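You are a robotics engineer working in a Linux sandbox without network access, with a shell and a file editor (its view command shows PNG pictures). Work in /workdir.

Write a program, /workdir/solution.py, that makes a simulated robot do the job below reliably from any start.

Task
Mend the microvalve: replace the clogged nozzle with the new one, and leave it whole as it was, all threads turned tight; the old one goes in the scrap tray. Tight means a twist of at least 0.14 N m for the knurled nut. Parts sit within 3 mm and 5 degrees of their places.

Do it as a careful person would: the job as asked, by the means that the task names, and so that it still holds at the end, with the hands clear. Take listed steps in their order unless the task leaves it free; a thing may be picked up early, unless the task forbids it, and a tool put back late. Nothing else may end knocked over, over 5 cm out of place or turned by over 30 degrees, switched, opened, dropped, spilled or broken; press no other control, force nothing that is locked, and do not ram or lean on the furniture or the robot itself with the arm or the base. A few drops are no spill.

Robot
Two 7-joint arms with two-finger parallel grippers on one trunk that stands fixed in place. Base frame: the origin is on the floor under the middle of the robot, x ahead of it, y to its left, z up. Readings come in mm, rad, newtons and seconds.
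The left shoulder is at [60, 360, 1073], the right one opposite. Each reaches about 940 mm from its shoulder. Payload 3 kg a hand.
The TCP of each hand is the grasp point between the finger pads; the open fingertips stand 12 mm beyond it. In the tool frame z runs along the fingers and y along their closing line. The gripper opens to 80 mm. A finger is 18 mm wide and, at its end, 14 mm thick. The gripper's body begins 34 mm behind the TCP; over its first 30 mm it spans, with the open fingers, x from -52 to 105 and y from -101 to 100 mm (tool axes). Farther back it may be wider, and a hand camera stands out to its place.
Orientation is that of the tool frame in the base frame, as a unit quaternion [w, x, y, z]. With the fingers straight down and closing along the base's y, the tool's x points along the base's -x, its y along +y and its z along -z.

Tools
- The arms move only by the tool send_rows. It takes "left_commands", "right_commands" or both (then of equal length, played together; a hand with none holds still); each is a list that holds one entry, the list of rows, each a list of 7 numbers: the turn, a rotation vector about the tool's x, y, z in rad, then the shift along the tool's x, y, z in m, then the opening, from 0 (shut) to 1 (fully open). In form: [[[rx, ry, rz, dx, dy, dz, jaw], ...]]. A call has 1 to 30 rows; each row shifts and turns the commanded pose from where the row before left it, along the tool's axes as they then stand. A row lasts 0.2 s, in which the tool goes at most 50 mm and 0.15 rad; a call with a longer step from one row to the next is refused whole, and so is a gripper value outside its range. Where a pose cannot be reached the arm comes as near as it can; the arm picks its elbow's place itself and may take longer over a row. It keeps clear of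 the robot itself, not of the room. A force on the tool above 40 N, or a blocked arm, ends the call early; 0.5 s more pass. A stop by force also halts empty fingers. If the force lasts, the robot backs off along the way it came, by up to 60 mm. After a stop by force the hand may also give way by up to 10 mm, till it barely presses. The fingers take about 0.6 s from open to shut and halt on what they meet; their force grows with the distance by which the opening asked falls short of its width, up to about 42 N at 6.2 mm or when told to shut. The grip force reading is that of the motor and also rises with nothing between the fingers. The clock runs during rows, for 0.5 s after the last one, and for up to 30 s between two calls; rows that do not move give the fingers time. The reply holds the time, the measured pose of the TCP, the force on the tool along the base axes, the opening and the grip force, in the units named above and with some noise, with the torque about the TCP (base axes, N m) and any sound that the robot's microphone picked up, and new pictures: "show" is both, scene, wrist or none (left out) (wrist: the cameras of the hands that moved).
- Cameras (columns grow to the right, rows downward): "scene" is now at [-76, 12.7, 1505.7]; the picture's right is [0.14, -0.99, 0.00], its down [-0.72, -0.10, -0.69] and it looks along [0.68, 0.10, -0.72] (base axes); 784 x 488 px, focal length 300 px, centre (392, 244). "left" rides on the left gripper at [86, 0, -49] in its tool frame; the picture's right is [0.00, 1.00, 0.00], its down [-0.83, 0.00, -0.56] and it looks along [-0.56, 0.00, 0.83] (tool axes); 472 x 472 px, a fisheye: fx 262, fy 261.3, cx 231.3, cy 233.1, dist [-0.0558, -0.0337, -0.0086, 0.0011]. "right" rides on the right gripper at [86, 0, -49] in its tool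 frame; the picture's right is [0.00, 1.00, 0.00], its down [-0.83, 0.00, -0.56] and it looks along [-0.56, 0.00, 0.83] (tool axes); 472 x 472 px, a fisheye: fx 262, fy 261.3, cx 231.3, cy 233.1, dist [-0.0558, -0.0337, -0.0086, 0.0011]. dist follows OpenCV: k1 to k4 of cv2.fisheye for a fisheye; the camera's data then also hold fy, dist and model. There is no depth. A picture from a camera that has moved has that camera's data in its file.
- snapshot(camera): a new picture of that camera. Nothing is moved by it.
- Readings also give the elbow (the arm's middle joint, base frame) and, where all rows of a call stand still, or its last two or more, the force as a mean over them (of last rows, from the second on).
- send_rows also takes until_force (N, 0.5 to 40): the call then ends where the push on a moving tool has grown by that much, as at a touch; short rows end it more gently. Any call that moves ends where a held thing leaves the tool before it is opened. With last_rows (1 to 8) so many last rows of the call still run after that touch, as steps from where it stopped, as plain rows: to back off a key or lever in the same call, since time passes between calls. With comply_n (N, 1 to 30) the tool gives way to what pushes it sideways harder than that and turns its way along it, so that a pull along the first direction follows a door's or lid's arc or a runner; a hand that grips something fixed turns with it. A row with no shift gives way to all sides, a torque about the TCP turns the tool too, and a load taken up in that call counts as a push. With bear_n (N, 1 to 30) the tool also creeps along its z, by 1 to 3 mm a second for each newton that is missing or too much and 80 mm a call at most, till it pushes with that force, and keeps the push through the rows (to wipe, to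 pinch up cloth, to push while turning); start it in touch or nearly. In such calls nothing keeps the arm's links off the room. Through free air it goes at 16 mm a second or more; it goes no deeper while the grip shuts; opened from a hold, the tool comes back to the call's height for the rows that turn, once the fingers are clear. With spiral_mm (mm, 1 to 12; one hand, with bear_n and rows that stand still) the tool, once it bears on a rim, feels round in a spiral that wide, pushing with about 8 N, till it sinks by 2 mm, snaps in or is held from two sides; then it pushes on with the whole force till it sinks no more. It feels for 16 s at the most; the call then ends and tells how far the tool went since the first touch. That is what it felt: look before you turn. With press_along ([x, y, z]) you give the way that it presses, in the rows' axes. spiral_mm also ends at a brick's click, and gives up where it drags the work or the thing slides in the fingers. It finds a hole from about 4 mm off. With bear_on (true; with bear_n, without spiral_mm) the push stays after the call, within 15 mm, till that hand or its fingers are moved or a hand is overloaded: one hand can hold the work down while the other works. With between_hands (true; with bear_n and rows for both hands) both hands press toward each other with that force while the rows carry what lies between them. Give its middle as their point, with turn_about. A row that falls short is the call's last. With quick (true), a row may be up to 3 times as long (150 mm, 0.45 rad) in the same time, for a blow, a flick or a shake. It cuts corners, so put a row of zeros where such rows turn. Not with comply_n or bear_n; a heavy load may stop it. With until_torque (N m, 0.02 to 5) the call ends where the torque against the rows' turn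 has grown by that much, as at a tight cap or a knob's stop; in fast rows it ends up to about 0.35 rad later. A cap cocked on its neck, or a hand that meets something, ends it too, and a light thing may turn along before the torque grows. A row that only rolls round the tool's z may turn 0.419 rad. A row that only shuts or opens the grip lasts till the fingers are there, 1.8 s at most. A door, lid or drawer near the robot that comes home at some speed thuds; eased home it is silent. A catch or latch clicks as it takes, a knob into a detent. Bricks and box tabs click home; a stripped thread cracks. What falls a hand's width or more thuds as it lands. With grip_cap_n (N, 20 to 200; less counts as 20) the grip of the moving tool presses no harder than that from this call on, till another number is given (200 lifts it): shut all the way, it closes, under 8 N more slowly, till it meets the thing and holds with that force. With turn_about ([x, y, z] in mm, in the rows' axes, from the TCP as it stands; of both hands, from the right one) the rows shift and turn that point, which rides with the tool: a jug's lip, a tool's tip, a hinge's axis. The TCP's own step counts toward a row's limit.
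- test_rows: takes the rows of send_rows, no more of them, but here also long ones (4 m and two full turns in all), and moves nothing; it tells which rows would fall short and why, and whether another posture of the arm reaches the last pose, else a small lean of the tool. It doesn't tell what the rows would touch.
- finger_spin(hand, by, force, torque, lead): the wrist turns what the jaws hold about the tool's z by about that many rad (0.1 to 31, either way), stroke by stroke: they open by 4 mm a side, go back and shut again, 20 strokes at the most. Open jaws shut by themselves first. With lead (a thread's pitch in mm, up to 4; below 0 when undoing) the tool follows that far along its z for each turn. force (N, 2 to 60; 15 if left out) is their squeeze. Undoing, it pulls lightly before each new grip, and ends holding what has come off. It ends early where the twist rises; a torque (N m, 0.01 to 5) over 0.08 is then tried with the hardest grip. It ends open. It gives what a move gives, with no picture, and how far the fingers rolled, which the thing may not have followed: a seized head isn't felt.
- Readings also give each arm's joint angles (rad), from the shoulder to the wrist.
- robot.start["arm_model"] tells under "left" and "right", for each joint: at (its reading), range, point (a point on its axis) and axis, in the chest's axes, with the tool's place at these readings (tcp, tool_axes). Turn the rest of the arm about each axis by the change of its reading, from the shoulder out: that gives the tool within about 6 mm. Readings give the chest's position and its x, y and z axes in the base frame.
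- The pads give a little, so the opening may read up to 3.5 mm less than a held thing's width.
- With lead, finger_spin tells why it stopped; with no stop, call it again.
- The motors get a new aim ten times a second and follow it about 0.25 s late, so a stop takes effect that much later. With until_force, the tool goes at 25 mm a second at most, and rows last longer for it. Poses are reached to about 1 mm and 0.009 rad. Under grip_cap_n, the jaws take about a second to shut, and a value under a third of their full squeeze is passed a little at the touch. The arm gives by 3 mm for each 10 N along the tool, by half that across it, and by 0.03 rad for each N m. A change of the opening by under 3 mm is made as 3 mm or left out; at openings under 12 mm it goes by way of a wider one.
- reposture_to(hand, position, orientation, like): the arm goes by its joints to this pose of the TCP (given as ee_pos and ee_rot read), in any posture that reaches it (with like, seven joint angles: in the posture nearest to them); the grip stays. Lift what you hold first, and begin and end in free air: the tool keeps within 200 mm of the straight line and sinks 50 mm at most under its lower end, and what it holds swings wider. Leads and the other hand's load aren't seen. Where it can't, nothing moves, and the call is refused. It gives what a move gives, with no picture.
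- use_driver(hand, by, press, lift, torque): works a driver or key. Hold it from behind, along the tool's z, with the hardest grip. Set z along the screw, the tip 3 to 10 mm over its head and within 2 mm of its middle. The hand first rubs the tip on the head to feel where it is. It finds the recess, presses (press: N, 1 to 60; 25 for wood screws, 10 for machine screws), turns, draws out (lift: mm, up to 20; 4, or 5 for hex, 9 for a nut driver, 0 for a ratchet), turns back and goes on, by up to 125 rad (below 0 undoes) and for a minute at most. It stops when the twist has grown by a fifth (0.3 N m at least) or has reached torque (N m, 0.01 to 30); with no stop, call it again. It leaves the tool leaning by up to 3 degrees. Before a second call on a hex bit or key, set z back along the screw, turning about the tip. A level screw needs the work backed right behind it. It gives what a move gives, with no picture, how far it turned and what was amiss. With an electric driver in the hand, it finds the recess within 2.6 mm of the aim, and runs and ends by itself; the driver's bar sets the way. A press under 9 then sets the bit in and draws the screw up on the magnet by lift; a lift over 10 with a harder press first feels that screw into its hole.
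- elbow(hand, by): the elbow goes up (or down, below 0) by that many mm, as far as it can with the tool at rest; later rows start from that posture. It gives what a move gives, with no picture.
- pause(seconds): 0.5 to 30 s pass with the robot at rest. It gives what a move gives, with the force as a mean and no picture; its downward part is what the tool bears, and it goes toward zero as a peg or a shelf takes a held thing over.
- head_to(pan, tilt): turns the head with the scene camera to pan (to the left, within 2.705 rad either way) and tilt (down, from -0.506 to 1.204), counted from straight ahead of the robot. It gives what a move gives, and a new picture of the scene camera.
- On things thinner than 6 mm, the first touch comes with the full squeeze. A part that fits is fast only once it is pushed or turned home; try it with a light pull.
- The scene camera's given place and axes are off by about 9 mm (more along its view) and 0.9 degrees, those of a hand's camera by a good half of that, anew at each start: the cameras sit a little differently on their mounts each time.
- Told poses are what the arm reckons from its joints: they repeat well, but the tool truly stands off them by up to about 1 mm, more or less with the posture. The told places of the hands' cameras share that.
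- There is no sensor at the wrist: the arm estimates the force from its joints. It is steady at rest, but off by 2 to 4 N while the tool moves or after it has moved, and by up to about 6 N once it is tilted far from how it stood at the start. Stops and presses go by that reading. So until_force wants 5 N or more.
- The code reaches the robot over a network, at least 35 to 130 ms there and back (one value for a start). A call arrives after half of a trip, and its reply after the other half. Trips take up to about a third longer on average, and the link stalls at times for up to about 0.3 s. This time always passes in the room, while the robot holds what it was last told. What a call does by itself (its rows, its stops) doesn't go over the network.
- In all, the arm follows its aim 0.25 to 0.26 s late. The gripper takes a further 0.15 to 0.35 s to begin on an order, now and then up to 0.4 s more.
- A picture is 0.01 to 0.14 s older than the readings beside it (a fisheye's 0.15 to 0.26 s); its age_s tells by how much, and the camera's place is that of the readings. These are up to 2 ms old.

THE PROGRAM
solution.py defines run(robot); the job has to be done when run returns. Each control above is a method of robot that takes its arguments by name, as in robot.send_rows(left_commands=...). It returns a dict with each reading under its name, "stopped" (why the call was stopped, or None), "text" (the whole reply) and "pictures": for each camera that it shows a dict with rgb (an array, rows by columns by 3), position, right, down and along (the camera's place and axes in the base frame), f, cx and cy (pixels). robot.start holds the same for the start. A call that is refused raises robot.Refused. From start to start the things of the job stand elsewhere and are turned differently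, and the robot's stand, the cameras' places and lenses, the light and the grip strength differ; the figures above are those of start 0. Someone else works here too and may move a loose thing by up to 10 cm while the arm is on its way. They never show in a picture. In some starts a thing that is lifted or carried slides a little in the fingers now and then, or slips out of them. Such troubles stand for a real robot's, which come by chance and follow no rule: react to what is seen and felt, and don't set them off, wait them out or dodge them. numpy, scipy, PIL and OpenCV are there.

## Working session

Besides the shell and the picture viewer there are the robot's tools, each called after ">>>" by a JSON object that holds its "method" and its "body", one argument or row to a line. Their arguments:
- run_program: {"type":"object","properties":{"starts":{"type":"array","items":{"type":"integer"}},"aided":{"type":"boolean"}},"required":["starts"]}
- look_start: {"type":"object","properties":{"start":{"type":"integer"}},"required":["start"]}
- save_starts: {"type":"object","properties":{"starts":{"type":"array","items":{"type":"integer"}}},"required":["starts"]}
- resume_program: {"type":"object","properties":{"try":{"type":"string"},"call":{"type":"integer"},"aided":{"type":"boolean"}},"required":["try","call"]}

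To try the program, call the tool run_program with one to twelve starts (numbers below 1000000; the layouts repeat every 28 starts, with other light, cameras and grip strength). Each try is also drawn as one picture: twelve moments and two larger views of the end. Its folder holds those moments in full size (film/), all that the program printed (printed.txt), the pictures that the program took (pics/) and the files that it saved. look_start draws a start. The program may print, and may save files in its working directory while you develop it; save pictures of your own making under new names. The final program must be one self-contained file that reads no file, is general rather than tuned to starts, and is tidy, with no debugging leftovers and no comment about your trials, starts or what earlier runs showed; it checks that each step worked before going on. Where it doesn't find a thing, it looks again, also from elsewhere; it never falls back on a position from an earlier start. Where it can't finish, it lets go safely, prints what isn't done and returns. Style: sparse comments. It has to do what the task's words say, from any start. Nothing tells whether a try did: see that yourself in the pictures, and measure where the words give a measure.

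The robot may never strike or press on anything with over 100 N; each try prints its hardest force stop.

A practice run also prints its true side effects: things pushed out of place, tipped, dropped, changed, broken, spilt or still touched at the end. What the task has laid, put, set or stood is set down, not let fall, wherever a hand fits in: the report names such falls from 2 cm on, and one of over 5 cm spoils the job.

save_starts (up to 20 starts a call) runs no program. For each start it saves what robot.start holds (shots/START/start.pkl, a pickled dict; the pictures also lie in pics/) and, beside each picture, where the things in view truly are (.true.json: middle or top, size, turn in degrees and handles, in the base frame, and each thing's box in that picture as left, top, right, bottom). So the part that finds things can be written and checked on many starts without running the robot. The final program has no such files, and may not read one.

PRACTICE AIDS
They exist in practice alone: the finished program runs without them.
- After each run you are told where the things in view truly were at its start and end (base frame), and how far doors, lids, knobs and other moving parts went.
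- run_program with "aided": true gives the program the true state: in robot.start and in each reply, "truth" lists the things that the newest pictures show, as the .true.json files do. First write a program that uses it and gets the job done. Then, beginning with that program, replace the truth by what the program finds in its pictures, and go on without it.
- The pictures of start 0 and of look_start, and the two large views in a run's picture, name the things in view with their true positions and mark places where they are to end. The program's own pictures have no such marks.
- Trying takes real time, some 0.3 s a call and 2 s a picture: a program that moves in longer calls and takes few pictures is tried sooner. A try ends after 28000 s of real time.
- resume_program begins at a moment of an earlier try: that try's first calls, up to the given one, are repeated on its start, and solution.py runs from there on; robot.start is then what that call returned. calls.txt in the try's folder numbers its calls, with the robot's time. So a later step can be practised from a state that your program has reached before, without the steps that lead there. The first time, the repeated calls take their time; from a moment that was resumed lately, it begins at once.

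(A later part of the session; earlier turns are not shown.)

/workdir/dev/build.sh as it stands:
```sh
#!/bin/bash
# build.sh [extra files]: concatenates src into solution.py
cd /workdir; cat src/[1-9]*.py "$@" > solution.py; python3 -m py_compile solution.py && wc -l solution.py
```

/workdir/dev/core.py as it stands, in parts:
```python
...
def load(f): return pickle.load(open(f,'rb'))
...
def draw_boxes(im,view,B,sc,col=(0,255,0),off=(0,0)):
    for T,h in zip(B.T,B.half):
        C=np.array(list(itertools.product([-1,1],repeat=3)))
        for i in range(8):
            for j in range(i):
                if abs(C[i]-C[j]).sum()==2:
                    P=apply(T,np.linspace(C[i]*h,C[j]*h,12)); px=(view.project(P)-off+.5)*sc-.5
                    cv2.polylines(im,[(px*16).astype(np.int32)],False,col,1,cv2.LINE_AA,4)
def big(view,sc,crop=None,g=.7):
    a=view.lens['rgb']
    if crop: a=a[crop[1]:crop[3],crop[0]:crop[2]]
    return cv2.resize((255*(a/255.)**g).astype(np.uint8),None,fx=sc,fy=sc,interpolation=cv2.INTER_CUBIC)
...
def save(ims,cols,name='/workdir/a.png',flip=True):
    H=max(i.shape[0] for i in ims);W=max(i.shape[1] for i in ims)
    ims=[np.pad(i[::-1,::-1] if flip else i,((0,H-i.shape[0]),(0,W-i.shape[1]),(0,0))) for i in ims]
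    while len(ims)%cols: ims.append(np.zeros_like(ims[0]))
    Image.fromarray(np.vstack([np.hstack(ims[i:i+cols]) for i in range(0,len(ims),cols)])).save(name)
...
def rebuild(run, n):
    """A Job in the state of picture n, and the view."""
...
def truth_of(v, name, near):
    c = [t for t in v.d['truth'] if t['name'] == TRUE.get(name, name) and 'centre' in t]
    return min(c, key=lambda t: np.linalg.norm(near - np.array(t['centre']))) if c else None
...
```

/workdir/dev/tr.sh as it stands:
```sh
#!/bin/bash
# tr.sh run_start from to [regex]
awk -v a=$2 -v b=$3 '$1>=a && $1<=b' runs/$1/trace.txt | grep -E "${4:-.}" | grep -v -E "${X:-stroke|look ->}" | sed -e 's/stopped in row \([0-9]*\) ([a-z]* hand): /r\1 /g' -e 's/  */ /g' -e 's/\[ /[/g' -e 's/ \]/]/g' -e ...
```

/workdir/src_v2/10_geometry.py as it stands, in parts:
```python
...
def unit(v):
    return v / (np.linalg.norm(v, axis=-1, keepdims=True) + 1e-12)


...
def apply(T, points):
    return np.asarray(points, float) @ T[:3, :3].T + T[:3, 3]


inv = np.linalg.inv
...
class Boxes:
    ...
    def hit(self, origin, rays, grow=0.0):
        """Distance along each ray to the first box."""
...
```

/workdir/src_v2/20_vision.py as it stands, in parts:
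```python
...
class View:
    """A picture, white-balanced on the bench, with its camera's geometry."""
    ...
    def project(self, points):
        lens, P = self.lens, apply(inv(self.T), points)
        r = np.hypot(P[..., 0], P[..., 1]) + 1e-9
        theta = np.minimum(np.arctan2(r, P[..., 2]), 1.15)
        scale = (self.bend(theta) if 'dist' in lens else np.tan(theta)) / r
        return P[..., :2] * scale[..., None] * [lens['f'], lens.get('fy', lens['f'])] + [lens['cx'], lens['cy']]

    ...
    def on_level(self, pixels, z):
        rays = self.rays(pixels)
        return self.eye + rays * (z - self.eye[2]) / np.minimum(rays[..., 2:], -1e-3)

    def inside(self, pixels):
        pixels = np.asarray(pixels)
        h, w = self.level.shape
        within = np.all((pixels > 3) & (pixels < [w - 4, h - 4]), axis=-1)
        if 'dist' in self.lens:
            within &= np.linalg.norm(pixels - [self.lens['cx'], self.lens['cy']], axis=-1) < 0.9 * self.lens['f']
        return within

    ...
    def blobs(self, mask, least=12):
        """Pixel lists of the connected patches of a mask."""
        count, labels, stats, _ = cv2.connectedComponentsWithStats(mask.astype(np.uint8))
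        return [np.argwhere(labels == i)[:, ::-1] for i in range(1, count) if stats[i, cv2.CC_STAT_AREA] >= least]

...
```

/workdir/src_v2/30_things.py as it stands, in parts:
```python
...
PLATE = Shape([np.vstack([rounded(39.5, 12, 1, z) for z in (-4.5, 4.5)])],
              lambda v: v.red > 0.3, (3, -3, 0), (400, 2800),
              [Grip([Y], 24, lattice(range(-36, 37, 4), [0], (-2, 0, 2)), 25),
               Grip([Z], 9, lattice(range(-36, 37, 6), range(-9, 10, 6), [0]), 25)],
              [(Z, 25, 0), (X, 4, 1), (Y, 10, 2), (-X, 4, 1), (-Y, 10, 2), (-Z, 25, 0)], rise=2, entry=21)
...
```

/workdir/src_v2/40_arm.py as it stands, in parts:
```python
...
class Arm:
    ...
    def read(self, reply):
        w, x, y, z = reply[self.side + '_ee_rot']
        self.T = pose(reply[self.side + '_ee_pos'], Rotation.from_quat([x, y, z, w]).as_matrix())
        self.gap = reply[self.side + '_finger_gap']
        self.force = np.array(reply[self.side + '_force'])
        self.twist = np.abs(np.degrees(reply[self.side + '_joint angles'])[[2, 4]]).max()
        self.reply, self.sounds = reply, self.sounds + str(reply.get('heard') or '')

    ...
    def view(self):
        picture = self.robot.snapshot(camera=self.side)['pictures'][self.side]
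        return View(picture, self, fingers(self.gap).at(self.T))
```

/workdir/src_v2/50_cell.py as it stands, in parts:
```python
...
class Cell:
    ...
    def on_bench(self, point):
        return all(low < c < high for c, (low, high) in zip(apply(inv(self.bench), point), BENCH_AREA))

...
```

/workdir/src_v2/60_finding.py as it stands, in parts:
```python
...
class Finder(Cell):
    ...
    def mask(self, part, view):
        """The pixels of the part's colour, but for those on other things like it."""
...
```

```bash
cd /workdir; cat dev/core.py; cat dev/trace.py; cat dev/drops.py; cat /tmp/h.py
```

```text
import glob,pickle,sys
import numpy as np
from PIL import Image
np.set_printoptions(precision=2, suppress=True, linewidth=170)
for _f in sorted(glob.glob("/workdir/src/[1-9]*.py")): exec(compile(open(_f).read(),_f,'exec'))
def load(f): return pickle.load(open(f,'rb'))
class FakeArm:
    def __init__(s): s.mount=np.eye(4)
def draw_boxes(im,view,B,sc,col=(0,255,0),off=(0,0)):
    for T,h in zip(B.T,B.half):
        C=np.array(list(itertools.product([-1,1],repeat=3)))
        for i in range(8):
            for j in range(i):
                if abs(C[i]-C[j]).sum()==2:
                    P=apply(T,np.linspace(C[i]*h,C[j]*h,12)); px=(view.project(P)-off+.5)*sc-.5
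                    cv2.polylines(im,[(px*16).astype(np.int32)],False,col,1,cv2.LINE_AA,4)
def big(view,sc,crop=None,g=.7):
    a=view.lens['rgb']
    if crop: a=a[crop[1]:crop[3],crop[0]:crop[2]]
    return cv2.resize((255*(a/255.)**g).astype(np.uint8),None,fx=sc,fy=sc,interpolation=cv2.INTER_CUBIC)
def dots(im,px,sc,col=(255,0,255),off=(0,0)):
    for p in (np.asarray(px)-off+.5)*sc-.5: cv2.circle(im,tuple((p*16).astype(int).tolist()),16,col,-1,cv2.LINE_AA,4)
def save(ims,cols,name='/workdir/a.png',flip=True):
    H=max(i.shape[0] for i in ims);W=max(i.shape[1] for i in ims)
    ims=[np.pad(i[::-1,::-1] if flip else i,((0,H-i.shape[0]),(0,W-i.shape[1]),(0,0))) for i in ims]
    while len(ims)%cols: ims.append(np.zeros_like(ims[0]))
    Image.fromarray(np.vstack([np.hstack(ims[i:i+cols]) for i in range(0,len(ims),cols)])).save(name)
def lview(run, n):
    d = load('/workdir/runs/%s/v%03d.pkl' % (run, n)); A = FakeArm(); A.mount = d['mount']
    v = View(d, A, fingers(d['gap']).at(d['tool'])); v.d = d
    return v
def silhouette(im, v, shape, T, sc, col=(0,255,0), off=(0,0)):
    for piece in shape.pieces:
        P = apply(T, piece); from scipy.spatial import ConvexHull
        H = ConvexHull(piece); E = np.vstack([np.linspace(P[a], P[b], 12) for s in H.simplices for a, b in ((s[0],s[1]),(s[1],s[2]),(s[0],s[2]))])
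        px = (v.project(E) - off + .5) * sc - .5
        cv2.polylines(im, [cv2.convexHull((px * 16).astype(np.int32))], True, col, 1, cv2.LINE_AA, 4)
import re
_start = load('/workdir/shots/0/start.pkl')
class FakeRobot:
    start = _start
    class Refused(Exception): pass
def rebuild(run, n):
    """A Job in the state of picture n, and the view."""
    v = lview(run, n); d = v.d; J = Job(FakeRobot)
    J.bench = d['bench']; J.leaflet = Boxes(*d['leaflet'])
    for p, T in zip(J.parts, d['parts']):
        p.T = T; p.fitted = p.seat is not None and T is not None and J.bench is not None and np.linalg.norm((J.bench @ p.seat - T)[:3, 3]) < 3
    A = J.main = J.active = J.arms[d['side'] == 'right']; A.mount = d['mount']; A.T = A.aim = d['tool']; A.gap = A.opening = d['gap']; A.hold = d['hold']; A.calibrated = True
    if d['load'] is not None: A.load = J.parts[d['load']]; A.grip = A.load.shape.grips[0]; A.load.fitted = False
    v.arm = A; A.view = lambda: v
    return J, A, v
TRUE = {'new nozzle': 'nozzle', 'hood': 'nozzle hood', 'nut': 'knurled nut'}
def truth_of(v, name, near):
    c = [t for t in v.d['truth'] if t['name'] == TRUE.get(name, name) and 'centre' in t]
    return min(c, key=lambda t: np.linalg.norm(near - np.array(t['centre']))) if c else None
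def cases(pattern, runs='02[1-9]_*'):
    for f in sorted(glob.glob('/workdir/runs/%s/trace.txt' % runs)):
        for m in re.finditer(pattern, open(f).read()): yield (f.split('/')[-2],) + m.groups()


# ---- development tracing
import pickle, time, traceback, functools
np.set_printoptions(precision=1, suppress=True, linewidth=200)
DEV = dict(n=0, job=None, truth={}, log=open('trace.txt', 'w'), t=0, depth=0)
def say(*a):
    print('%5.0f' % DEV['t'], ' ' * DEV['depth'], *a, file=DEV['log'], flush=True)
def fmt(v):
    J = DEV['job']
    if isinstance(v, Part): return v.name
    if isinstance(v, Arm): return v.side[0].upper()
    if isinstance(v, View): return 'v%d' % getattr(v, 'n', -1)
    if isinstance(v, Grip): return 'grip%.0f' % v.width
    if isinstance(v, np.ndarray) and v.shape == (4, 4):
        T = inv(J.bench) @ v if J.bench is not None else v
        if T[2, 2] < -0.5: return '<%s h%.0f p%.0f>' % (T[:3, 3], bearing(-T[:3, 0]), np.degrees(np.arcsin(-T[2, 0])))
        return '<%s y%.0f t%.0f@%.0f>' % (T[:3, 3], bearing(T[:3, 0]), angle_between(T[:3, 2], Z), bearing(T[:3, 2]))
    if isinstance(v, np.ndarray) and v.shape == (3,): return str(apply(inv(J.bench), v) if J.bench is not None else v)
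    if isinstance(v, Grasp): return '%s open%.0f %s hold%s' % (fmt(v.tool), v.opening, fmt(v.grip), v.hold[:3, 3])
    if isinstance(v, (list, tuple)): return '(' + ','.join(fmt(x) for x in v[:5]) + ')'
    if isinstance(v, (float, np.floating)): return '%.1f' % v
    return str(v)[:30]
TRUE = {'new nozzle': 'nozzle', 'hood': 'nozzle hood', 'nut': 'knurled nut'}
def versus(name, T):
    c = [t for t in DEV['truth'] if t['name'] == TRUE.get(name, name) and 'centre' in t]
    if T is None or not c: return ''
    t = min(c, key=lambda t: np.linalg.norm(T[:3, 3] - t['centre']))
    return ' err%s dyaw%.0f truetilt%d' % (T[:3, 3] - t['centre'], wrap(bearing(T[:3, 0]) - t['yaw'], 60), t['tilt'])
def traced(cls, name, extra=None, args=True):
    f = getattr(cls, name)
    @functools.wraps(f)
    def g(self, *a, **k):
        outer = extra == 'outer'
        if outer: say('>', name, *map(fmt, a)); DEV['depth'] += 1
        try: r = f(self, *a, **k)
        finally:
            if outer: DEV['depth'] -= 1
        if not outer: say(name, *(map(fmt, a) if args else ()), '->', fmt(r), extra(self, a, r) if extra else '')
        return r
    setattr(cls, name, g)
def state(A): return '%s j%.0f gap%.1f f%s %s %s' % (fmt(A.T), A.twist, A.gap, A.force, (A.reply['stopped'] or '')[:50], A.reply.get('heard', ''))
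_read = Arm.read
def read(self, reply):
    _read(self, reply); self.torque = np.array(reply[self.side + '_wrist_torque']); DEV['t'] = reply['time']
    if reply.get('heard'): say('HEARD', reply['heard'])
    key = ''.join(c for c in str(reply.get('stopped')) if not c.isdigit()).replace('left', '').replace('right', '')
    if reply.get('stopped') and key not in DEV.setdefault('keys', set()): DEV['keys'].add(key); say('TEXT', reply['stopped'])
Arm.read = read
_play = Arm.play
def play(self, poses, openings=None, **k):
    r = _play(self, poses, openings, **k)
    if 'bear_n' in k: say('BEAR', state(self), [l for l in self.reply['text'].split('\n') if not l.startswith(('left_', 'right_', 'chest', 'head', 'time'))])
    elif not r and 'until_force' not in k and 'until_torque' not in k: say('STOP', state(self))
    elif len(poses) == 3 and poses[0] is poses[2] and self.load is DEV['job'].hood: say('push', state(self))
    return r
Arm.play = play
def view(self):
    r = self.robot.snapshot(camera=self.side); DEV['truth'] = r.get('truth') or []
    v = View(r['pictures'][self.side], self, fingers(self.gap).at(self.T)); v.n = DEV['n'] = DEV['n'] + 1; J = DEV['job']
    pickle.dump(dict(v.lens, side=self.side, tool=self.T, gap=self.gap, mount=self.mount, truth=DEV['truth'], bench=J.bench, hold=self.hold,
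                     load=self.load and J.parts.index(self.load), parts=[p.T for p in J.parts], leaflet=(J.leaflet.T, J.leaflet.half)), open('v%03d.pkl' % v.n, 'wb'))
    return v
Arm.view = view
for n in 'take_off unscrew screw_on put_on scrap snap_on_hood put_aside locate calibrate drag_free clear_hands insert press'.split(): traced(Job, n, 'outer')
traced(Arm, 'feel', lambda A, a, r: state(A)); traced(Arm, 'grasp', lambda A, a, r: state(A))
traced(Job, 'stroke', lambda J, a, r: '%s gap%.1f f%s tz%.2f' % (fmt(a[0].T), a[0].gap, a[0].force, a[0].torque[2]), False)
traced(Job, 'look', lambda J, a, r: fmt(a[0].T) + (' NOTE no look' if r is None else ''), False)
traced(Job, 'confirm', lambda J, a, r: fmt(a[0].T) + versus(a[0].name, a[0].T))
traced(Job, 'measure', lambda J, a, r: ' m%.2f' % r[0] + versus(a[0].name, r[1]))
traced(Job, 'check_hold', lambda J, a, r: 'v%d hold %s tilt %.1f' % (DEV['n'], a[0].hold[:3, 3], np.degrees(np.arcsin(a[0].hold[0, 2]))) + (versus(a[0].load.name, a[0].T @ a[0].hold) if a[0].load else ' LOST'))
traced(Job, 'adjust_mount', lambda J, a, r: 'mount %s %s hood %s' % (a[0].mount[:3, 3], Rotation.from_matrix(a[0].mount[:3, :3]).as_rotvec(degrees=True).round(2).tolist(), J.hood.T[:3, 3]) + versus('hood', J.hood.T), False)
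traced(Job, 'measure_leaflet', lambda J, a, r: '%s %s' % ([fmt(T) for T in J.leaflet.T], J.leaflet.half))
traced(Arm, 'untwist', lambda A, a, r: 'NOTE twist %.0f' % A.twist); traced(Job, 'withdraw', 'outer'); traced(Job, 'touch_top'); traced(Job, 'darkest'); traced(Job, 'merit'); traced(Job, 'resists', lambda J, a, r: state(a[0]) + str(a[0].reply['stopped'])[50:]); traced(Job, 'seated'); traced(Job, 'in_tray'); traced(Job, 'choose_grasp', None, False); traced(Job, 'set_down', 'outer'); traced(Job, 'find_valve', lambda J, a, r: str(J.bench[:3, 3]) + versus('hood', J.hood.T))
_reaches = Arm.reaches
def reaches(self, stops):
    r = _reaches(self, stops)
    if not r: say('NOTE unreachable', fmt(self), fmt(stops[-1]))
    return r
Arm.reaches = reaches
_steps = Job.steps
def steps(self):
    def logged(f):
        def g():
            try: f()
            except Exception: say('NOTE', traceback.format_exc()); raise
        return g
    return [(n, logged(f)) for n, f in _steps(self)]
Job.steps = steps
_init = Job.__init__
def init(self, robot): DEV['job'] = self; _init(self, robot)
Job.__init__ = init
_run = run
def run(robot):
    t = time.time()
    try: _run(robot)
    except Exception:
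        say(traceback.format_exc()); print(traceback.format_exc()[-700:])
    print('real %.0f s, %d pictures' % (time.time() - t, DEV['n']))

# ---- development: lets every part fall once on its way
DROPPED = set()
_travel = Job.travel
def travel(self, arm, goal):
    part = arm.load
    if part is None or part in DROPPED or DEV['rng'].random() > (0.9 if part is self.plate else 0.55):
        if part: DROPPED.add(part)
        return _travel(self, arm, goal)
    DROPPED.add(part); rng = DEV['rng']
    for _ in range(200):
        xy = rng.uniform([-120, -110], [120, 90]); clear = self.uprights(part).distance(apply(self.bench, [*xy, 20]))[0]
        T = pose(apply(self.bench, [*xy, rng.uniform(70, 150)]), turn([*rng.uniform(-25, 25, 2), 0]) @ hand_axes(rng.uniform(0, 360)))
        if 0.8 * part.shape.radius < clear < part.shape.radius + 45 and arm.leeway(T) > 0 and arm.body().clearance(T, self.obstacles())[0] > 10 and self.way(arm, T): break
    else: return _travel(self, arm, goal)
    _travel(self, arm, T)
    say('NOTE DROP', part.name, fmt(arm.T))
    arm.jaws(arm.grip.width + 20); arm.jaws(0.0); arm.go(shifted(T, Z * 25))
    return False
Job.travel = travel
def run(robot):
    DEV['rng'] = np.random.default_rng(int(robot.start['pictures']['scene']['rgb'].sum()))
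    job = Job(robot); skip = False
    for name, step in job.steps():
        if skip and 'hood' not in name: continue
        try: step()
        except Exception as e:
            say('NOTE FAIL', name, traceback.format_exc()[-600:] if not isinstance(e, Trouble) else e); print('FAIL', name, repr(e)); skip = True
            try: job.clear_hands()
            except Exception: break
    job.clear_hands()
exec(open('/workdir/dev/core.py').read())
run,name=sys.argv[1],sys.argv[2]
last=None
for f in sorted(glob.glob('/workdir/runs/%s/v*.pkl'%run)):
    d=load(f)
    if d['bench'] is None: continue
    for t in d['truth']:
        if t['name']==name and 'centre' in t:
            s=(tuple(apply(inv(d['bench']),t['centre']).round()),t['tilt'],round(t['yaw']))
            print(f[-8:-4],*map(int,s[0]),*s[1:],end=' | ')
```

```bash
cd /workdir; N=70 W=150 dev/tr.sh 060_start617 380 900 'DROP|> |pick_up|locate|choose_grasp|take|drag|STOP|NOTE|measure'
```

```text
 383 measure heater plate (v12,v13) [85.1 49.5 3.6] -> (1.0,<[84.6 51.2 9.5] y-94 t21@-4>) m0.99 err[-0.9 0.6 1.4] dyaw0 tt20
 383 > take_off clogged nozzle
 391 feel <[-0. 0. 80.5] h-150 p-0> 7 -> False <[-0.3 0.5 80.5] h-150 p0> j47 gap28.9 
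 394 grasp grip17 -> True <[-0.4 0.3 80.3] h-150 p-0> j48 gap16.3 
 395 > scrap
 398 NOTE DROP clogged nozzle <[47. -81.2 130.] h178 p8>
 404 > locate clogged nozzle
 411 measure clogged nozzle (v14,v15) [12.1 -137. 11.6] -> (0.8,<[13.2 -131. 8.5] y-122 t90@58>) m0.82 err[-0.7 0.2 0.4] dyaw30 tt90
 411 in_tray -> False 
 411 choose_grasp -> (24.5,R,<[9.6 -137. 13.] h58 p-0> open34 grip17 hold[-7. -0. 4.5]) 
 417 confirm clogged nozzle v16 -> True <[13.1 -131.2 8.5] y-122 t90@58> err[-0.9 0.2 0.4] dyaw29 tt90
 420 feel <[9.3 -137.1 13.] h58 p0> 7 -> False <[9.6 -137.4 12.7] h58 p-0> j28 gap34.0 
 423 grasp grip17 -> True <[9.5 -137.5 13.] h58 p0> j28 gap18.5 
 428 confirm scrap tray v17 -> True <[115.5 -121.8 11.] y-24 t0@156> err[-0.6 0.9 -0.1] dyaw0 tt0
 428 > set_down R <[113.2 -127.2 17.] h45 p-0>
 433 feel <[113.2 -127.2 9.] h45 p-0> 6 -> True <[113.1 -126.4 17.1] h45 p0> j21 gap18.5 r12 the force on the t 
 436 > locate clogged nozzle
 444 measure clogged nozzle (v18,v19) [114.8 -125.9 11.6] -> (0.9,<[118.8 -122. 12.5] y-135 t90@45>) m0.89 err[-0.4 1.4 0.4] dyaw-29 tt90
 444 in_tray -> True 
 444 > put_on new nozzle
 444 > locate new nozzle
 454 measure new nozzle (v20,v21) [-41.1 -68.8 11.6] -> (1.0,<[-41.3 -72.4 8.5] y121 t90@-59>) m0.97 err[-1.3 0.2 0.4] dyaw-29 tt90
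 454 choose_grasp -> (73.3,R,<[-44.1 -71.5 15.7] h106 p25> open36 grip17 hold[4.9 0. 5.7]) 
 458 confirm new nozzle v22 -> True <[-41.2 -72.6 8.5] y120 t90@-60> err[-1.3 -0. 0.4] dyaw-29 tt90
 462 feel <[-44. -71.6 15.7] h105 p25> 7 -> False <[-44.3 -71.8 15.2] h106 p25> j39 gap35.5 
 465 grasp grip17 -> True <[-44.4 -71.6 15.5] h106 p25> j39 gap20.0 
 466 > put_aside R
 466 choose_grasp -> (0.0,R,<[-10. -130. 14.5] h105 p-0> open31 grip17 hold[0. 0. 0.]) 
 466 > set_down R <[-17.1 -131.9 15.9] h-165 p-50>
 474 NOTE DROP new nozzle <[52.5 49.9 118.5] h-95 p-16>
 480 > locate new nozzle
 490 measure new nozzle (v23,v24) [59.5 97. 11.6] -> (1.0,<[54.6 94.9 6.7] y-159 t102@-178>) m0.97 err[-0.4 1.6 -0.4] dyaw19 tt103
 490 choose_grasp -> (inf,None,None) 
 490 > drag_free new nozzle
 490 > locate new nozzle
 506 measure new nozzle (v25,v26) [59.5 96.1 11.6] -> (1.0,<[54.7 94.7 7.1] y-81 t102@-178>) m0.99 err[-0.5 1.4 -0.] dyaw-23 tt103
 506 choose_grasp -> (inf,None,None) 
 506 > drag_free new nozzle
 506 > locate new nozzle
 523 measure new nozzle (v27,v28) [59.5 96.1 11.6] -> (1.0,<[54.7 94.6 7.1] y-175 t102@-178>) m0.99 err[-0.5 1.4 0.] dyaw3 tt103
 523 choose_grasp -> (inf,None,None) 
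 523 > drag_free new nozzle
 523 > locate new nozzle
 540 measure new nozzle (v29,v30) [59.6 96.1 11.6] -> (1.0,<[54.8 94.7 7.3] y-174 t102@-178>) m0.99 err[-0.4 1.4 0.2] dyaw4 tt103
 540 choose_grasp -> (inf,None,None) 
 540 > drag_free new nozzle
 540 > locate new nozzle
 556 measure new nozzle (v31,v32) [59.5 96.3 11.6] -> (1.0,<[54.7 94.8 7.] y-170 t102@-178>) m0.99 err[-0.4 1.6 -0.1] dyaw8 tt103
 556 choose_grasp -> (inf,None,None) 
 556 > drag_free new nozzle
 556 > locate new nozzle
 573 measure new nozzle (v33,v34) [59.5 96. 11.6] -> (1.0,<[54.8 94.6 7.2] y-174 t102@-178>) m0.99 err[-0.5 1.4 0.1] dyaw5 tt103
 573 choose_grasp -> (inf,None,None) 
 573 > drag_free new nozzle
 573 > locate new nozzle
 589 measure new nozzle (v35,v36) [59.4 96.2 11.6] -> (1.0,<[54.7 94.7 6.9] y-174 t102@-178>) m0.99 err[-0.5 1.5 -0.2] dyaw5 tt103
 589 choose_grasp -> (inf,None,None) 
 589 > drag_free new nozzle
 589 > locate new nozzle
 606 measure new nozzle (v37,v38) [59.7 96.3 11.6] -> (1.0,<[54.9 94.8 7.] y-176 t102@-178>) m0.99 err[-0.3 1.4 -0.1] dyaw3 tt103
 606 choose_grasp -> (inf,None,None) 
 606 > drag_free new nozzle
 606 > locate new nozzle
 622 measure new nozzle (v39,v40) [59.5 96.2 11.6] -> (1.0,<[54.7 94.8 7.1] y-173 t102@-178>) m0.99 err[-0.4 1.5 -0.] dyaw6 tt103
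 622 choose_grasp -> (inf,None,None) 
 622 > drag_free new nozzle
 622 NOTE Traceback (most recent call last):
 622 NOTE FAIL seat the new nozzle the new nozzle could not be picked up
 622 > clear_hands
 627 > withdraw L
```

```bash
cd /workdir; cat > /tmp/q1.py <<'E'
exec(open('/workdir/dev/core.py').read())
run='060_start642'
ims=[]
for n in range(12,28):
    try: J,A,v=rebuild(run,n)
    except Exception as e: print(n,e); continue
    t=truth_of(v,'heater plate',np.array([891,5,732.]))
    out=[]
    for blob in v.blobs(J.mask(J.plate,v)):
        point=v.on_level(blob.mean(0),J.level+0.8*PLATE.top); d=np.linalg.norm(point-v.eye)
        out.append((apply(inv(J.bench),point).round().tolist(),int(len(blob)*(d/v.lens['f'])**2),J.on_bench(point),bool(v.inside(blob.mean(0))),round(float(J.leaflet.hit(v.eye,unit(point-v.eye)[None])[0]-d))  if np.isfinite(J.leaflet.hit(v.eye,unit(point-v.eye)[None])[0]) else None))
    print(n, t and apply(inv(J.bench),t['centre']).round(), t and t['tilt'], out[:3])
    if t and len(ims)<4: ims.append(big(v,1))
print(inv(J.bench)@J.leaflet.T, J.leaflet.half)
if ims: save(ims,2)
E
python3 /tmp/q1.py; N=40 W=150 X=stroke dev/tr.sh 060_start642 250 900 | tail -40
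```

```text
12 [-1.  0. 80.] 0 [([90.0, 206.0, 4.0], 5294, True, True, -73)]
13 [166. 111.  12.] 90 [([145.0, 104.0, 4.0], 229, True, True, -4)]
14 [166. 111.  12.] 90 [([162.0, 118.0, 4.0], 1637, True, True, -24)]
15 [166. 111.  12.] 90 [([160.0, 122.0, 4.0], 1572, True, True, -28)]
16 [166. 111.  12.] 90 [([160.0, 121.0, 4.0], 1693, True, True, -30)]
17 [166. 111.  12.] 90 [([165.0, 118.0, 4.0], 1097, True, True, -22)]
18 [166. 111.  12.] 90 [([172.0, 110.0, 4.0], 544, True, True, -23), ([834.0, 2006.0, 4.0], 15929, False, True, -1933)]
19 [166. 111.  12.] 90 [([164.0, 117.0, 4.0], 1126, True, True, -20)]
20 [166. 111.  12.] 90 [([165.0, 122.0, 4.0], 1158, True, True, -24)]
21 [166. 111.  12.] 90 []
22 [166. 111.  12.] 90 [([157.0, 116.0, 4.0], 1182, True, True, -27)]
23 None None []
24 [166. 111.  12.] 90 []
25 [166. 111.  12.] 90 [([169.0, 108.0, 4.0], 165, True, True, -19)]
26 [166. 111.  12.] 90 [([173.0, 104.0, 4.0], 306, True, True, -20)]
27 [166. 111.  12.] 90 []
[[[  0.94   0.29   0.17 -25.85]
  [ -0.34   0.82   0.47 269.96]
  [  0.    -0.5    0.87 123.99]
  [  0.     0.     0.     1.  ]]] [[261.18  30.   160.  ]]
 314 feel <[30.1 -0.1 111.8] h-128 p-0> 7 -> False <[30. -0.3 111.9] h-128 p0> j48 gap20.2 
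 315 > put_aside R
 315 choose_grasp -> (0.1,R,<[-130. -170. 15.5] h120 p0> open34 grip20 hold[0. 0. 8.5]) 
 315 > set_down R <[-130. -170. 15.5] h-120 p-0>
 321 NOTE DROP nut <[-104.6 -58.9 109.4] h126 p4>
 322 HEARD thud
 326 > locate nut
 329 look -> v9 <[-113.1 -49.9 66.5] h150 p-0>
 336 look -> v10 <[-71. -7.2 106.7] h15 p-0>
 336 measure nut (v9,v10) [-62.2 -5.2 15.] -> (0,None) m0.00
 345 look -> v11 <[-74.8 -53.8 132.3] h-105 p-0>
 345 measure nut (v9,v10,v11) [-62.2 -5.2 15.] -> (0,None) m0.00
 352 look -> v12 <[-62.6 -38. 101.2] h90 p15>
 352 measure nut (v9,v10,v11,v12) [-62.2 -5.2 15.] -> (0.6,<[-61.5 -5.4 15.] y33 t0@0>) m0.65 err[-0.1 -1.1 -0.2] dyaw22 tt0
 352 > take_off heater plate
 363 feel <[-0. 0. 90.] h-180 p-0> 7 -> False <[-0.6 0. 90.9] h180 p-0> j41 gap36.0 
 365 grasp grip24 -> True <[-0.5 0.1 91.1] h180 p-0> j41 gap23.7 
 367 > put_aside R
 367 choose_grasp -> (0.3,R,<[130. -190. 14.] h105 p-0> open38 grip24 hold[0. 0. 9.5]) 
 367 > set_down R <[129.9 -189.5 15.2] h105 p-0>
 373 NOTE DROP heater plate <[104.6 8. 142.] h30 p14>
 374 HEARD thud
 378 > locate heater plate
 382 look -> v13 <[86. -1.3 121.3] h45 p-0>
 386 look -> v14 <[125.4 3.6 121.6] h150 p0>
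 389 look -> v15 <[172. -101.5 139.5] h150 p0>
 389 confirm hood v15 -> True <[149.4 -88.1 23.] y-15 t0@33> err[0.5 1.2 -1.2] dyaw-0 tt0
 392 look -> v16 <[223.7 -44.2 160.4] h135 p-0>
 392 confirm scrap tray v16 -> True <[-13.7 -126.4 11.] y6 t0@6> err[-1.9 1.5 -0.2] dyaw-0 tt0
 396 look -> v17 <[148.4 -34.2 160.3] h30 p0>
 396 confirm scrap tray v17 -> True <[-11.2 -125.7 11.] y6 t0@6> err[0.3 0.3 -0.2] dyaw0 tt0
 400 look -> v18 <[-10.1 90.2 198.5] h45 p15>
 400 confirm scrap tray v18 -> False <[-11.2 -125.7 11.] y6 t0@6> err[0.3 0.3 -0.2] dyaw0 tt0
 404 look -> v19 <[43.1 26.5 142.2] h120 p15>
 404 confirm scrap tray v19 -> True <[-10.2 -126.3 11.] y6 t0@6> err[0.6 -0.8 -0.2] dyaw-0 tt0
 407 look -> v20 <[25. -141.6 160.] h120 p-0>
 407 confirm scrap tray v20 -> True <[-10.4 -125.3 11.] y6 t0@6> err[1.1 -0. -0.2] dyaw-0 tt0
 412 look -> v21 <[33.7 -65.2 160.1] h-135 p-0>
 412 confirm scrap tray v21 -> True <[-11. -127.8 11.] y5 t0@5> err[-1. -1.3 -0.2] dyaw-1 tt0
 415 look -> v22 <[251.5 -126.7 160.1] h-150 p-0>
```

```bash
cd /workdir; cat > /tmp/q2.py <<'E'
exec(open('/workdir/dev/core.py').read())
ims=[]
for run,n in (('060_start642',14),('060_start642',18),('060_start617',23),('060_start636',10)):
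    J,A,v=rebuild(run,n); im=big(v,1); draw_boxes(im,v,J.leaflet,1); ims.append(im)
save(ims,2)
E
python3 /tmp/q2.py
```

```text
(no output)
```

View /workdir/a.png

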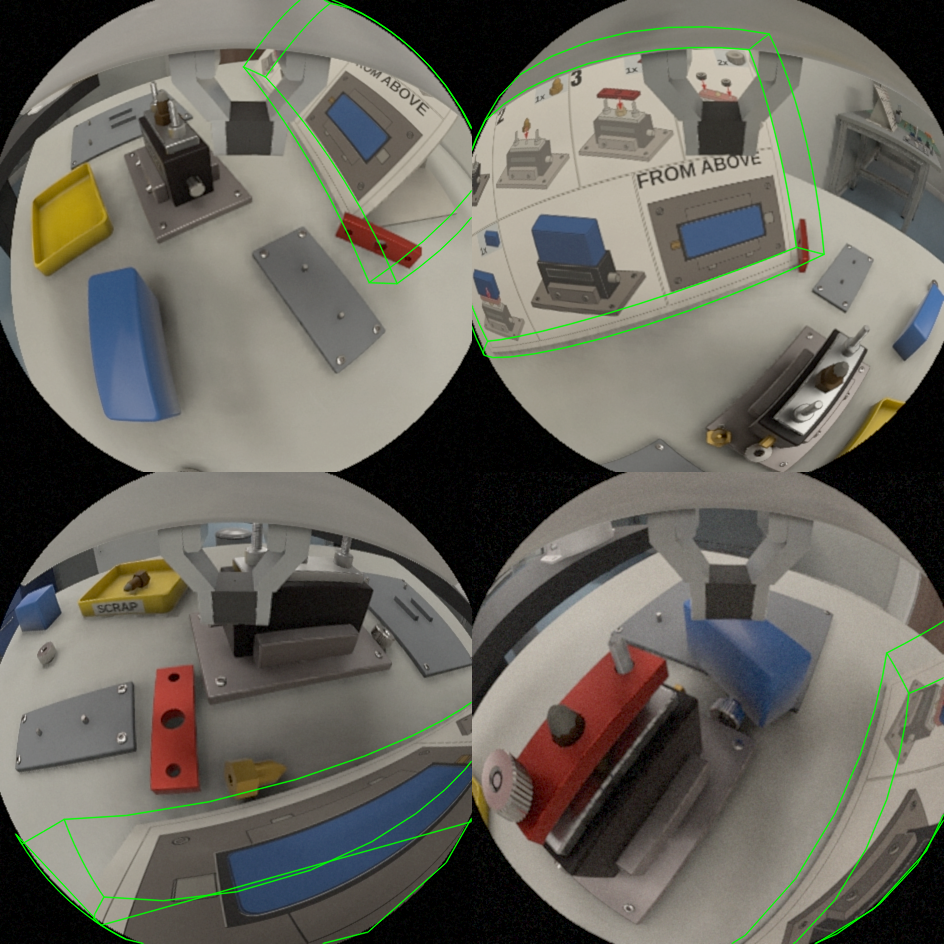

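```bash
cd /workdir; grep -c '.\{121,\}' src/*.py; grep -n '.\{121,\}' src/*.py; python3 -m pyflakes --version 2>/dev/null; dev/build.sh; grep -n -E "truth|open\(|pickle|print\(" solution.py
```

```text
src/10_geometry.py:0
src/20_vision.py:0
src/30_things.py:0
src/40_arm.py:0
src/50_cell.py:0
src/60_finding.py:0
src/70_handling.py:0
src/80_job.py:0
1913 solution.py
1901:                print(f'The {arm.side} hand is not clear: {trouble}.')
1911:            print(f'Stopped: {trouble}. Not done:', ', '.join(name for name, _ in steps[done:]))
```

>>> {"method": "run_program", "body": {
  "starts": [644,645,646,647,648,649,650,651,652,653,654,655],
  "aided": false
}}

```text
start 644: the program ran to its end; ended at 821 s after 331 calls; force stops 0; side effects: none; picture: runs/061_start644/film.png
truly, at the start (base frame, mm): nozzle middle [753.0, 30.0, 734.0], turned -81.0 degrees; nozzle hood middle [624.0, 186.0, 802.0], turned -45.0 degrees; scrap top [639.0, 12.0, 724.0], turned 57.0 degrees; scrap tray middle [639.0, 12.0, 731.0], turned 57.0 degrees
truly, at the end (base frame, mm): nozzle hood middle [624.0, 186.0, 802.0], turned -45.0 degrees; clogged nozzle middle [641.0, 11.0, 738.0], turned -60.0 degrees; scrap top [639.0, 12.0, 724.0], turned 57.0 degrees

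start 645: the program ran to its end; ended at 911 s after 385 calls; force stops 0; side effects: none; picture: runs/061_start645/film.png
truly, at the start (base frame, mm): nozzle middle [580.0, -13.0, 728.0], turned 165.0 degrees; nozzle hood middle [660.0, 9.0, 802.0], turned -45.0 degrees; scrap top [656.0, -159.0, 724.0], turned 111.0 degrees; leaflet middle [736.0, 216.0, 853.0], turned -45.0 degrees; scrap tray middle [656.0, -159.0, 731.0], turned 111.0 degrees
truly, at the end (base frame, mm): nozzle middle [660.0, 9.0, 800.0], turned -165.0 degrees; nozzle hood middle [660.0, 9.0, 802.0], turned -45.0 degrees; clogged nozzle middle [657.0, -161.0, 738.0], turned -60.0 degrees; scrap top [656.0, -159.0, 724.0], turned 111.0 degrees
truly, parts that move: door lever turns from 0 (shut) to 40 (open) degrees: -0 at the start, -0 to -0 on the way, -0 at the end

start 646: the program ran to its end; ended at 927 s after 407 calls; force stops 0; side effects: none; picture: runs/061_start646/film.png
truly, at the start (base frame, mm): nozzle middle [671.0, 99.0, 728.0], turned -103.0 degrees; nozzle hood middle [624.0, 45.0, 802.0], turned -45.0 degrees; scrap top [593.0, -126.0, 724.0], turned -8.0 degrees; scrap tray middle [593.0, -126.0, 731.0], turned -8.0 degrees; leaflet middle [830.0, 124.0, 853.0], turned -47.0 degrees
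truly, at the end (base frame, mm): nozzle middle [624.0, 45.0, 800.0], turned 135.0 degrees; nozzle hood middle [624.0, 45.0, 802.0], turned -45.0 degrees; clogged nozzle middle [592.0, -126.0, 738.0], turned -60.0 degrees; scrap top [593.0, -126.0, 724.0], turned -8.0 degrees

start 647: the program ran to its end; ended at 896 s after 387 calls; force stops 0; side effects: none; picture: runs/061_start647/film.png
truly, at the start (base frame, mm): nozzle middle [812.0, 137.0, 734.0], turned -149.0 degrees; nozzle hood middle [660.0, 151.0, 802.0], turned -45.0 degrees; scrap top [644.0, -12.0, 724.0], turned 12.0 degrees; scrap tray middle [644.0, -12.0, 731.0], turned 12.0 degrees; leaflet middle [800.0, 370.0, 853.0], turned -55.0 degrees
truly, at the end (base frame, mm): nozzle hood middle [660.0, 151.0, 802.0], turned -45.0 degrees; clogged nozzle middle [645.0, -12.0, 738.0], turned -59.0 degrees; scrap top [644.0, -12.0, 724.0], turned 12.0 degrees

start 648: the program ran to its end; ended at 977 s after 409 calls; force stops 0; side effects: none; picture: runs/061_start648/film.png
truly, at the start (base frame, mm): nozzle middle [504.0, 57.0, 737.0], turned -12.0 degrees; nozzle hood middle [624.0, 45.0, 802.0], turned -45.0 degrees; scrap top [689.0, -137.0, 724.0], turned -69.0 degrees; scrap tray middle [689.0, -137.0, 731.0], turned -69.0 degrees
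truly, at the end (base frame, mm): nozzle middle [625.0, 45.0, 800.0], turned 75.0 degrees; nozzle hood middle [624.0, 45.0, 802.0], turned -45.0 degrees; clogged nozzle middle [691.0, -140.0, 738.0], turned -60.0 degrees; scrap top [689.0, -137.0, 724.0], turned -69.0 degrees

start 649: the program ran to its end; ended at 1028 s after 426 calls; force stops 0; side effects: none; picture: runs/061_start649/film.png
truly, at the start (base frame, mm): nozzle middle [574.0, -402.0, 734.0], turned -37.0 degrees; nozzle hood middle [473.0, -310.0, 802.0], turned -90.0 degrees; scrap top [355.0, -475.0, 724.0], turned 20.0 degrees; scrap tray middle [355.0, -475.0, 731.0], turned 20.0 degrees
truly, at the end (base frame, mm): nozzle middle [474.0, -310.0, 800.0], turned 30.0 degrees; nozzle hood middle [473.0, -310.0, 802.0], turned -90.0 degrees; clogged nozzle middle [356.0, -477.0, 738.0], turned -120.0 degrees; scrap top [355.0, -475.0, 724.0], turned 20.0 degrees; scrap tray middle [355.0, -475.0, 731.0], turned 20.0 degrees

start 650: the program ran to its end; ended at 833 s after 339 calls; force stops 0; side effects: none; picture: runs/061_start650/film.png
truly, at the start (base frame, mm): nozzle middle [797.0, -152.0, 734.0], turned -69.0 degrees; nozzle hood middle [660.0, 80.0, 802.0], turned -45.0 degrees; scrap top [662.0, -81.0, 724.0], turned -110.0 degrees; scrap tray middle [662.0, -81.0, 731.0], turned -110.0 degrees; leaflet middle [854.0, 220.0, 853.0], turned -41.0 degrees
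truly, at the end (base frame, mm): nozzle middle [660.0, 80.0, 800.0], turned 15.0 degrees; nozzle hood middle [660.0, 80.0, 802.0], turned -45.0 degrees; clogged nozzle middle [664.0, -82.0, 738.0], turned -60.0 degrees; scrap top [662.0, -81.0, 724.0], turned -110.0 degrees

start 651: the program ran to its end; ended at 879 s after 367 calls; force stops 0; side effects: none; picture: runs/061_start651/film.png
truly, at the start (base frame, mm): nozzle middle [872.0, -193.0, 734.0], turned -121.0 degrees; nozzle hood middle [660.0, 9.0, 802.0], turned -45.0 degrees; scrap top [753.0, -179.0, 724.0], turned -32.0 degrees; leaflet middle [807.0, 242.0, 853.0], turned -61.0 degrees; scrap tray middle [753.0, -179.0, 731.0], turned -32.0 degrees
truly, at the end (base frame, mm): nozzle middle [660.0, 10.0, 800.0], turned -45.0 degrees; nozzle hood middle [660.0, 9.0, 802.0], turned -45.0 degrees; clogged nozzle middle [754.0, -179.0, 738.0], turned -60.0 degrees; scrap top [753.0, -179.0, 724.0], turned -32.0 degrees
truly, parts that move: door lever turns from 0 (shut) to 40 (open) degrees: -0 at the start, -0 to -0 on the way, -0 at the end

start 652: the program ran to its end; ended at 827 s after 333 calls; force stops 0; side effects: none; picture: runs/061_start652/film.png
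truly, at the start (base frame, mm): nozzle middle [480.0, -137.0, 734.0], turned -73.0 degrees; nozzle hood middle [523.0, 140.0, 802.0], turned -90.0 degrees; scrap top [388.0, -61.0, 724.0], turned 168.0 degrees; leaflet middle [775.0, 112.0, 853.0], turned -96.0 degrees
truly, at the end (base frame, mm): nozzle hood middle [523.0, 140.0, 802.0], turned -90.0 degrees; clogged nozzle middle [388.0, -62.0, 738.0], turned -120.0 degrees; scrap top [388.0, -61.0, 724.0], turned 168.0 degrees

start 653: the program ran to its end; ended at 887 s after 361 calls; force stops 0; side effects: none; picture: runs/061_start653/film.png
truly, at the start (base frame, mm): nozzle middle [859.0, -46.0, 734.0], turned 27.0 degrees; nozzle hood middle [660.0, 9.0, 802.0], turned -45.0 degrees; scrap top [680.0, -170.0, 724.0], turned -168.0 degrees; leaflet middle [776.0, 251.0, 853.0], turned -31.0 degrees; scrap tray middle [680.0, -170.0, 731.0], turned -168.0 degrees
truly, at the end (base frame, mm): nozzle middle [660.0, 10.0, 800.0], turned 75.0 degrees; nozzle hood middle [660.0, 9.0, 802.0], turned -45.0 degrees; clogged nozzle middle [681.0, -171.0, 738.0], turned -60.0 degrees; scrap top [680.0, -170.0, 724.0], turned -168.0 degrees
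truly, parts that move: door lever turns from 0 (shut) to 40 (open) degrees: -0 at the start, -0 to -0 on the way, -0 at the end

start 654: the program ran to its end; ended at 897 s after 370 calls; force stops 0; side effects: none; picture: runs/061_start654/film.png
truly, at the start (base frame, mm): nozzle middle [765.0, 91.0, 734.0], turned -83.0 degrees; nozzle hood middle [660.0, 80.0, 802.0], turned -45.0 degrees; scrap top [672.0, -97.0, 724.0], turned -34.0 degrees; scrap tray middle [672.0, -97.0, 731.0], turned -34.0 degrees; leaflet middle [811.0, 313.0, 853.0], turned -52.0 degrees
truly, at the end (base frame, mm): nozzle hood middle [660.0, 80.0, 802.0], turned -45.0 degrees; clogged nozzle middle [673.0, -98.0, 738.0], turned -59.0 degrees; scrap top [672.0, -97.0, 724.0], turned -34.0 degrees

start 655: the program ran to its end; ended at 913 s after 374 calls; force stops 0; side effects: none; picture: runs/061_start655/film.png
truly, at the start (base frame, mm): nozzle middle [614.0, 147.0, 734.0], turned -167.0 degrees; nozzle hood middle [660.0, 80.0, 802.0], turned -45.0 degrees; scrap top [654.0, -65.0, 724.0], turned -23.0 degrees; scrap tray middle [654.0, -65.0, 731.0], turned -23.0 degrees; leaflet middle [873.0, 215.0, 853.0], turned -48.0 degrees
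truly, at the end (base frame, mm): nozzle middle [659.0, 80.0, 800.0], turned -105.0 degrees; nozzle hood middle [660.0, 80.0, 802.0], turned -45.0 degrees; clogged nozzle middle [655.0, -65.0, 738.0], turned -75.0 degrees; scrap top [654.0, -65.0, 724.0], turned -23.0 degrees
```

```bash
cd /workdir; for s in $(seq 644 655); do d=runs/061_start$s; echo "$s printed:$(wc -c < $d/printed.txt) pics:$(ls $d/pics | grep -c png)"; done; ls runs/061_start649; head -5 runs/061_start649/calls.txt | cut -c1-250; tail -5 runs/061_start649/calls.txt | cut -c1-250; ls runs/061_start649/film
```

```text
644 printed:0 pics:31
645 printed:0 pics:37
646 printed:0 pics:45
647 printed:0 pics:38
648 printed:0 pics:42
649 printed:0 pics:43
650 printed:0 pics:33
651 printed:0 pics:37
652 printed:0 pics:31
653 printed:0 pics:34
654 printed:0 pics:37
655 printed:0 pics:39
calls.txt
film
film.png
pics
printed.txt
solution.py
1 4.8 s send_rows
2 6.4 s reposture_to
3 8.4 s send_rows
4 9.5 s head_to
5 11.8 s send_rows
422 1020.8 s snapshot
423 1021.9 s send_rows
424 1023.5 s send_rows
425 1023.7 s test_rows
426 1027.5 s send_rows
00_0s.png
01_35s.png
02_72s.png
03_114s.png
04_170s.png
05_242s.png
06_339s.png
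07_473s.png
08_657s.png
09_771s.png
10_910s.png
11_1028s.png
```

View /workdir/runs/061_start649/film.png

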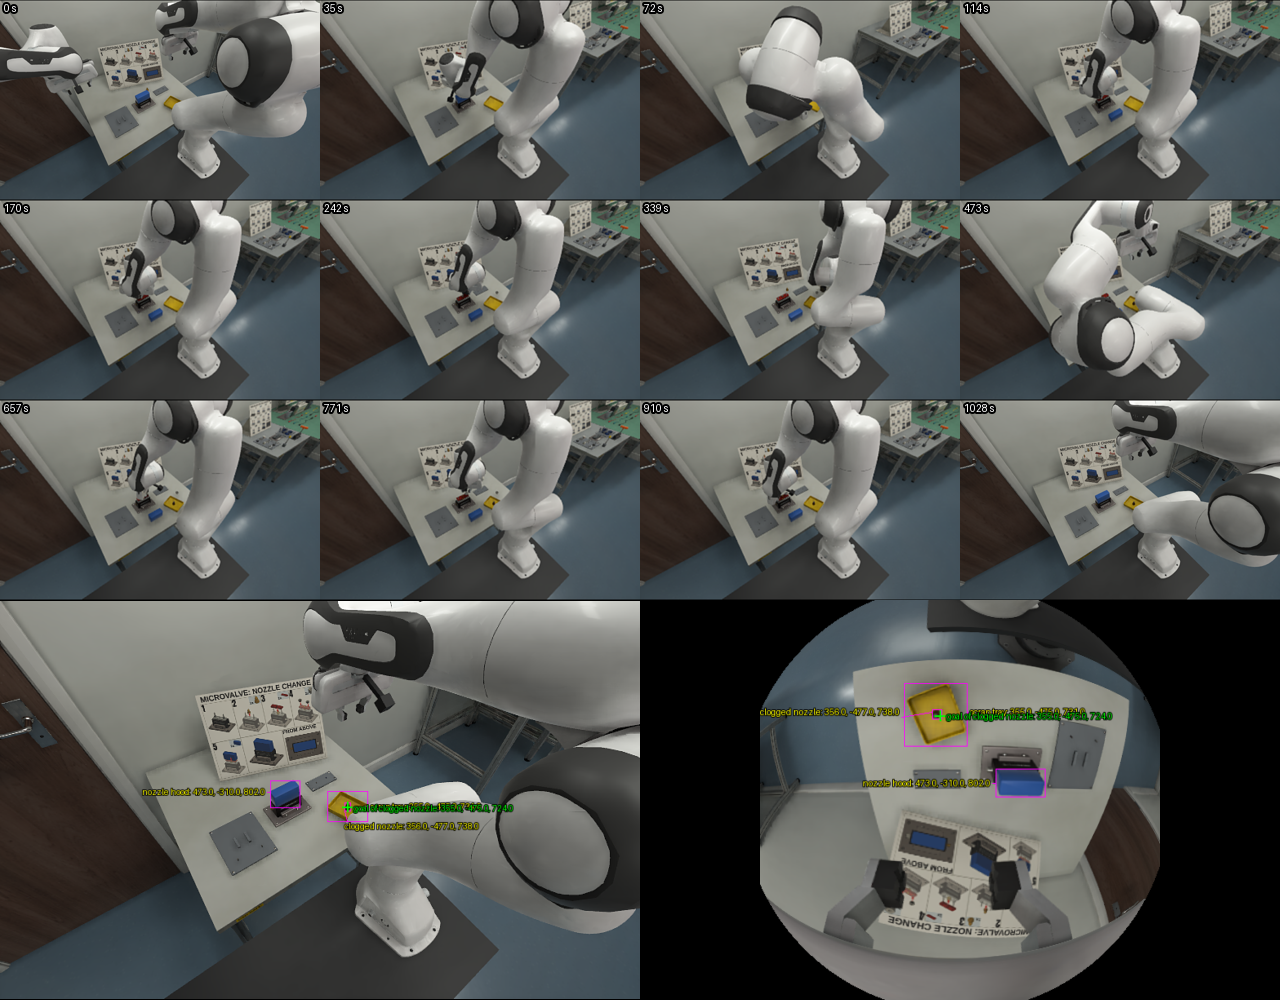

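```bash
cd /workdir; ls runs/061_start644/pics | tail -8; cat > dev/ends.py <<'E'
"""ends.py RUN: for each start, the valve just before the hood goes on, and the end view."""
import sys,glob,json,numpy as np,cv2
from PIL import Image
exec(open('/workdir/dev/core.py').read())
run=sys.argv[1]; hoods=json.loads(sys.argv[2]); tiles=[]
for d in sorted(glob.glob('/workdir/runs/%s_start*'%run)):
    s=d.split('start')[-1]; p=np.array([*hoods[s],808.])
    pics=sorted(f for f in glob.glob(d+'/pics/*.png') if 'scene' not in f)
    best=None
    for f in pics[-4:-2]:
        j=json.load(open(f[:-4]+'.json')); j['rgb']=np.array(Image.open(f).convert('RGB'))
        v=View(j); px=v.project(p); r=np.linalg.norm(px-236)
        if best is None or f==pics[-3]: best=(r,v,px,f)
    r,v,px,f=best; h=int(70*v.lens['f']/np.linalg.norm(p-v.eye))
    a=cv2.getRectSubPix(v.lens['rgb'],(2*h,2*h),tuple(map(float,px)))[::-1,::-1]
    a=cv2.resize(a,(200,200),interpolation=cv2.INTER_CUBIC)
    e=np.array(Image.open(d+'/film.png').convert('RGB'))[600:,760:1160]
    t=np.hstack([a,cv2.resize(e,(200,200),interpolation=cv2.INTER_AREA)]).copy(); cv2.putText(t,s,(2,14),0,.5,(255,255,0),1); tiles.append(t)
save(tiles,3,flip=False)
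E
python3 dev/ends.py 061 '{"644":[624,186],"645":[660,9],"646":[624,45],"647":[660,151],"648":[624,45],"649":[473,-310],"650":[660,80],"651":[660,9],"652":[523,140],"653":[660,9],"654":[660,80],"655":[660,80]}'
```

```text
301_left.json
301_left.png
349_left.json
349_left.png
357_left.json
357_left.png
377_left.json
377_left.png
```

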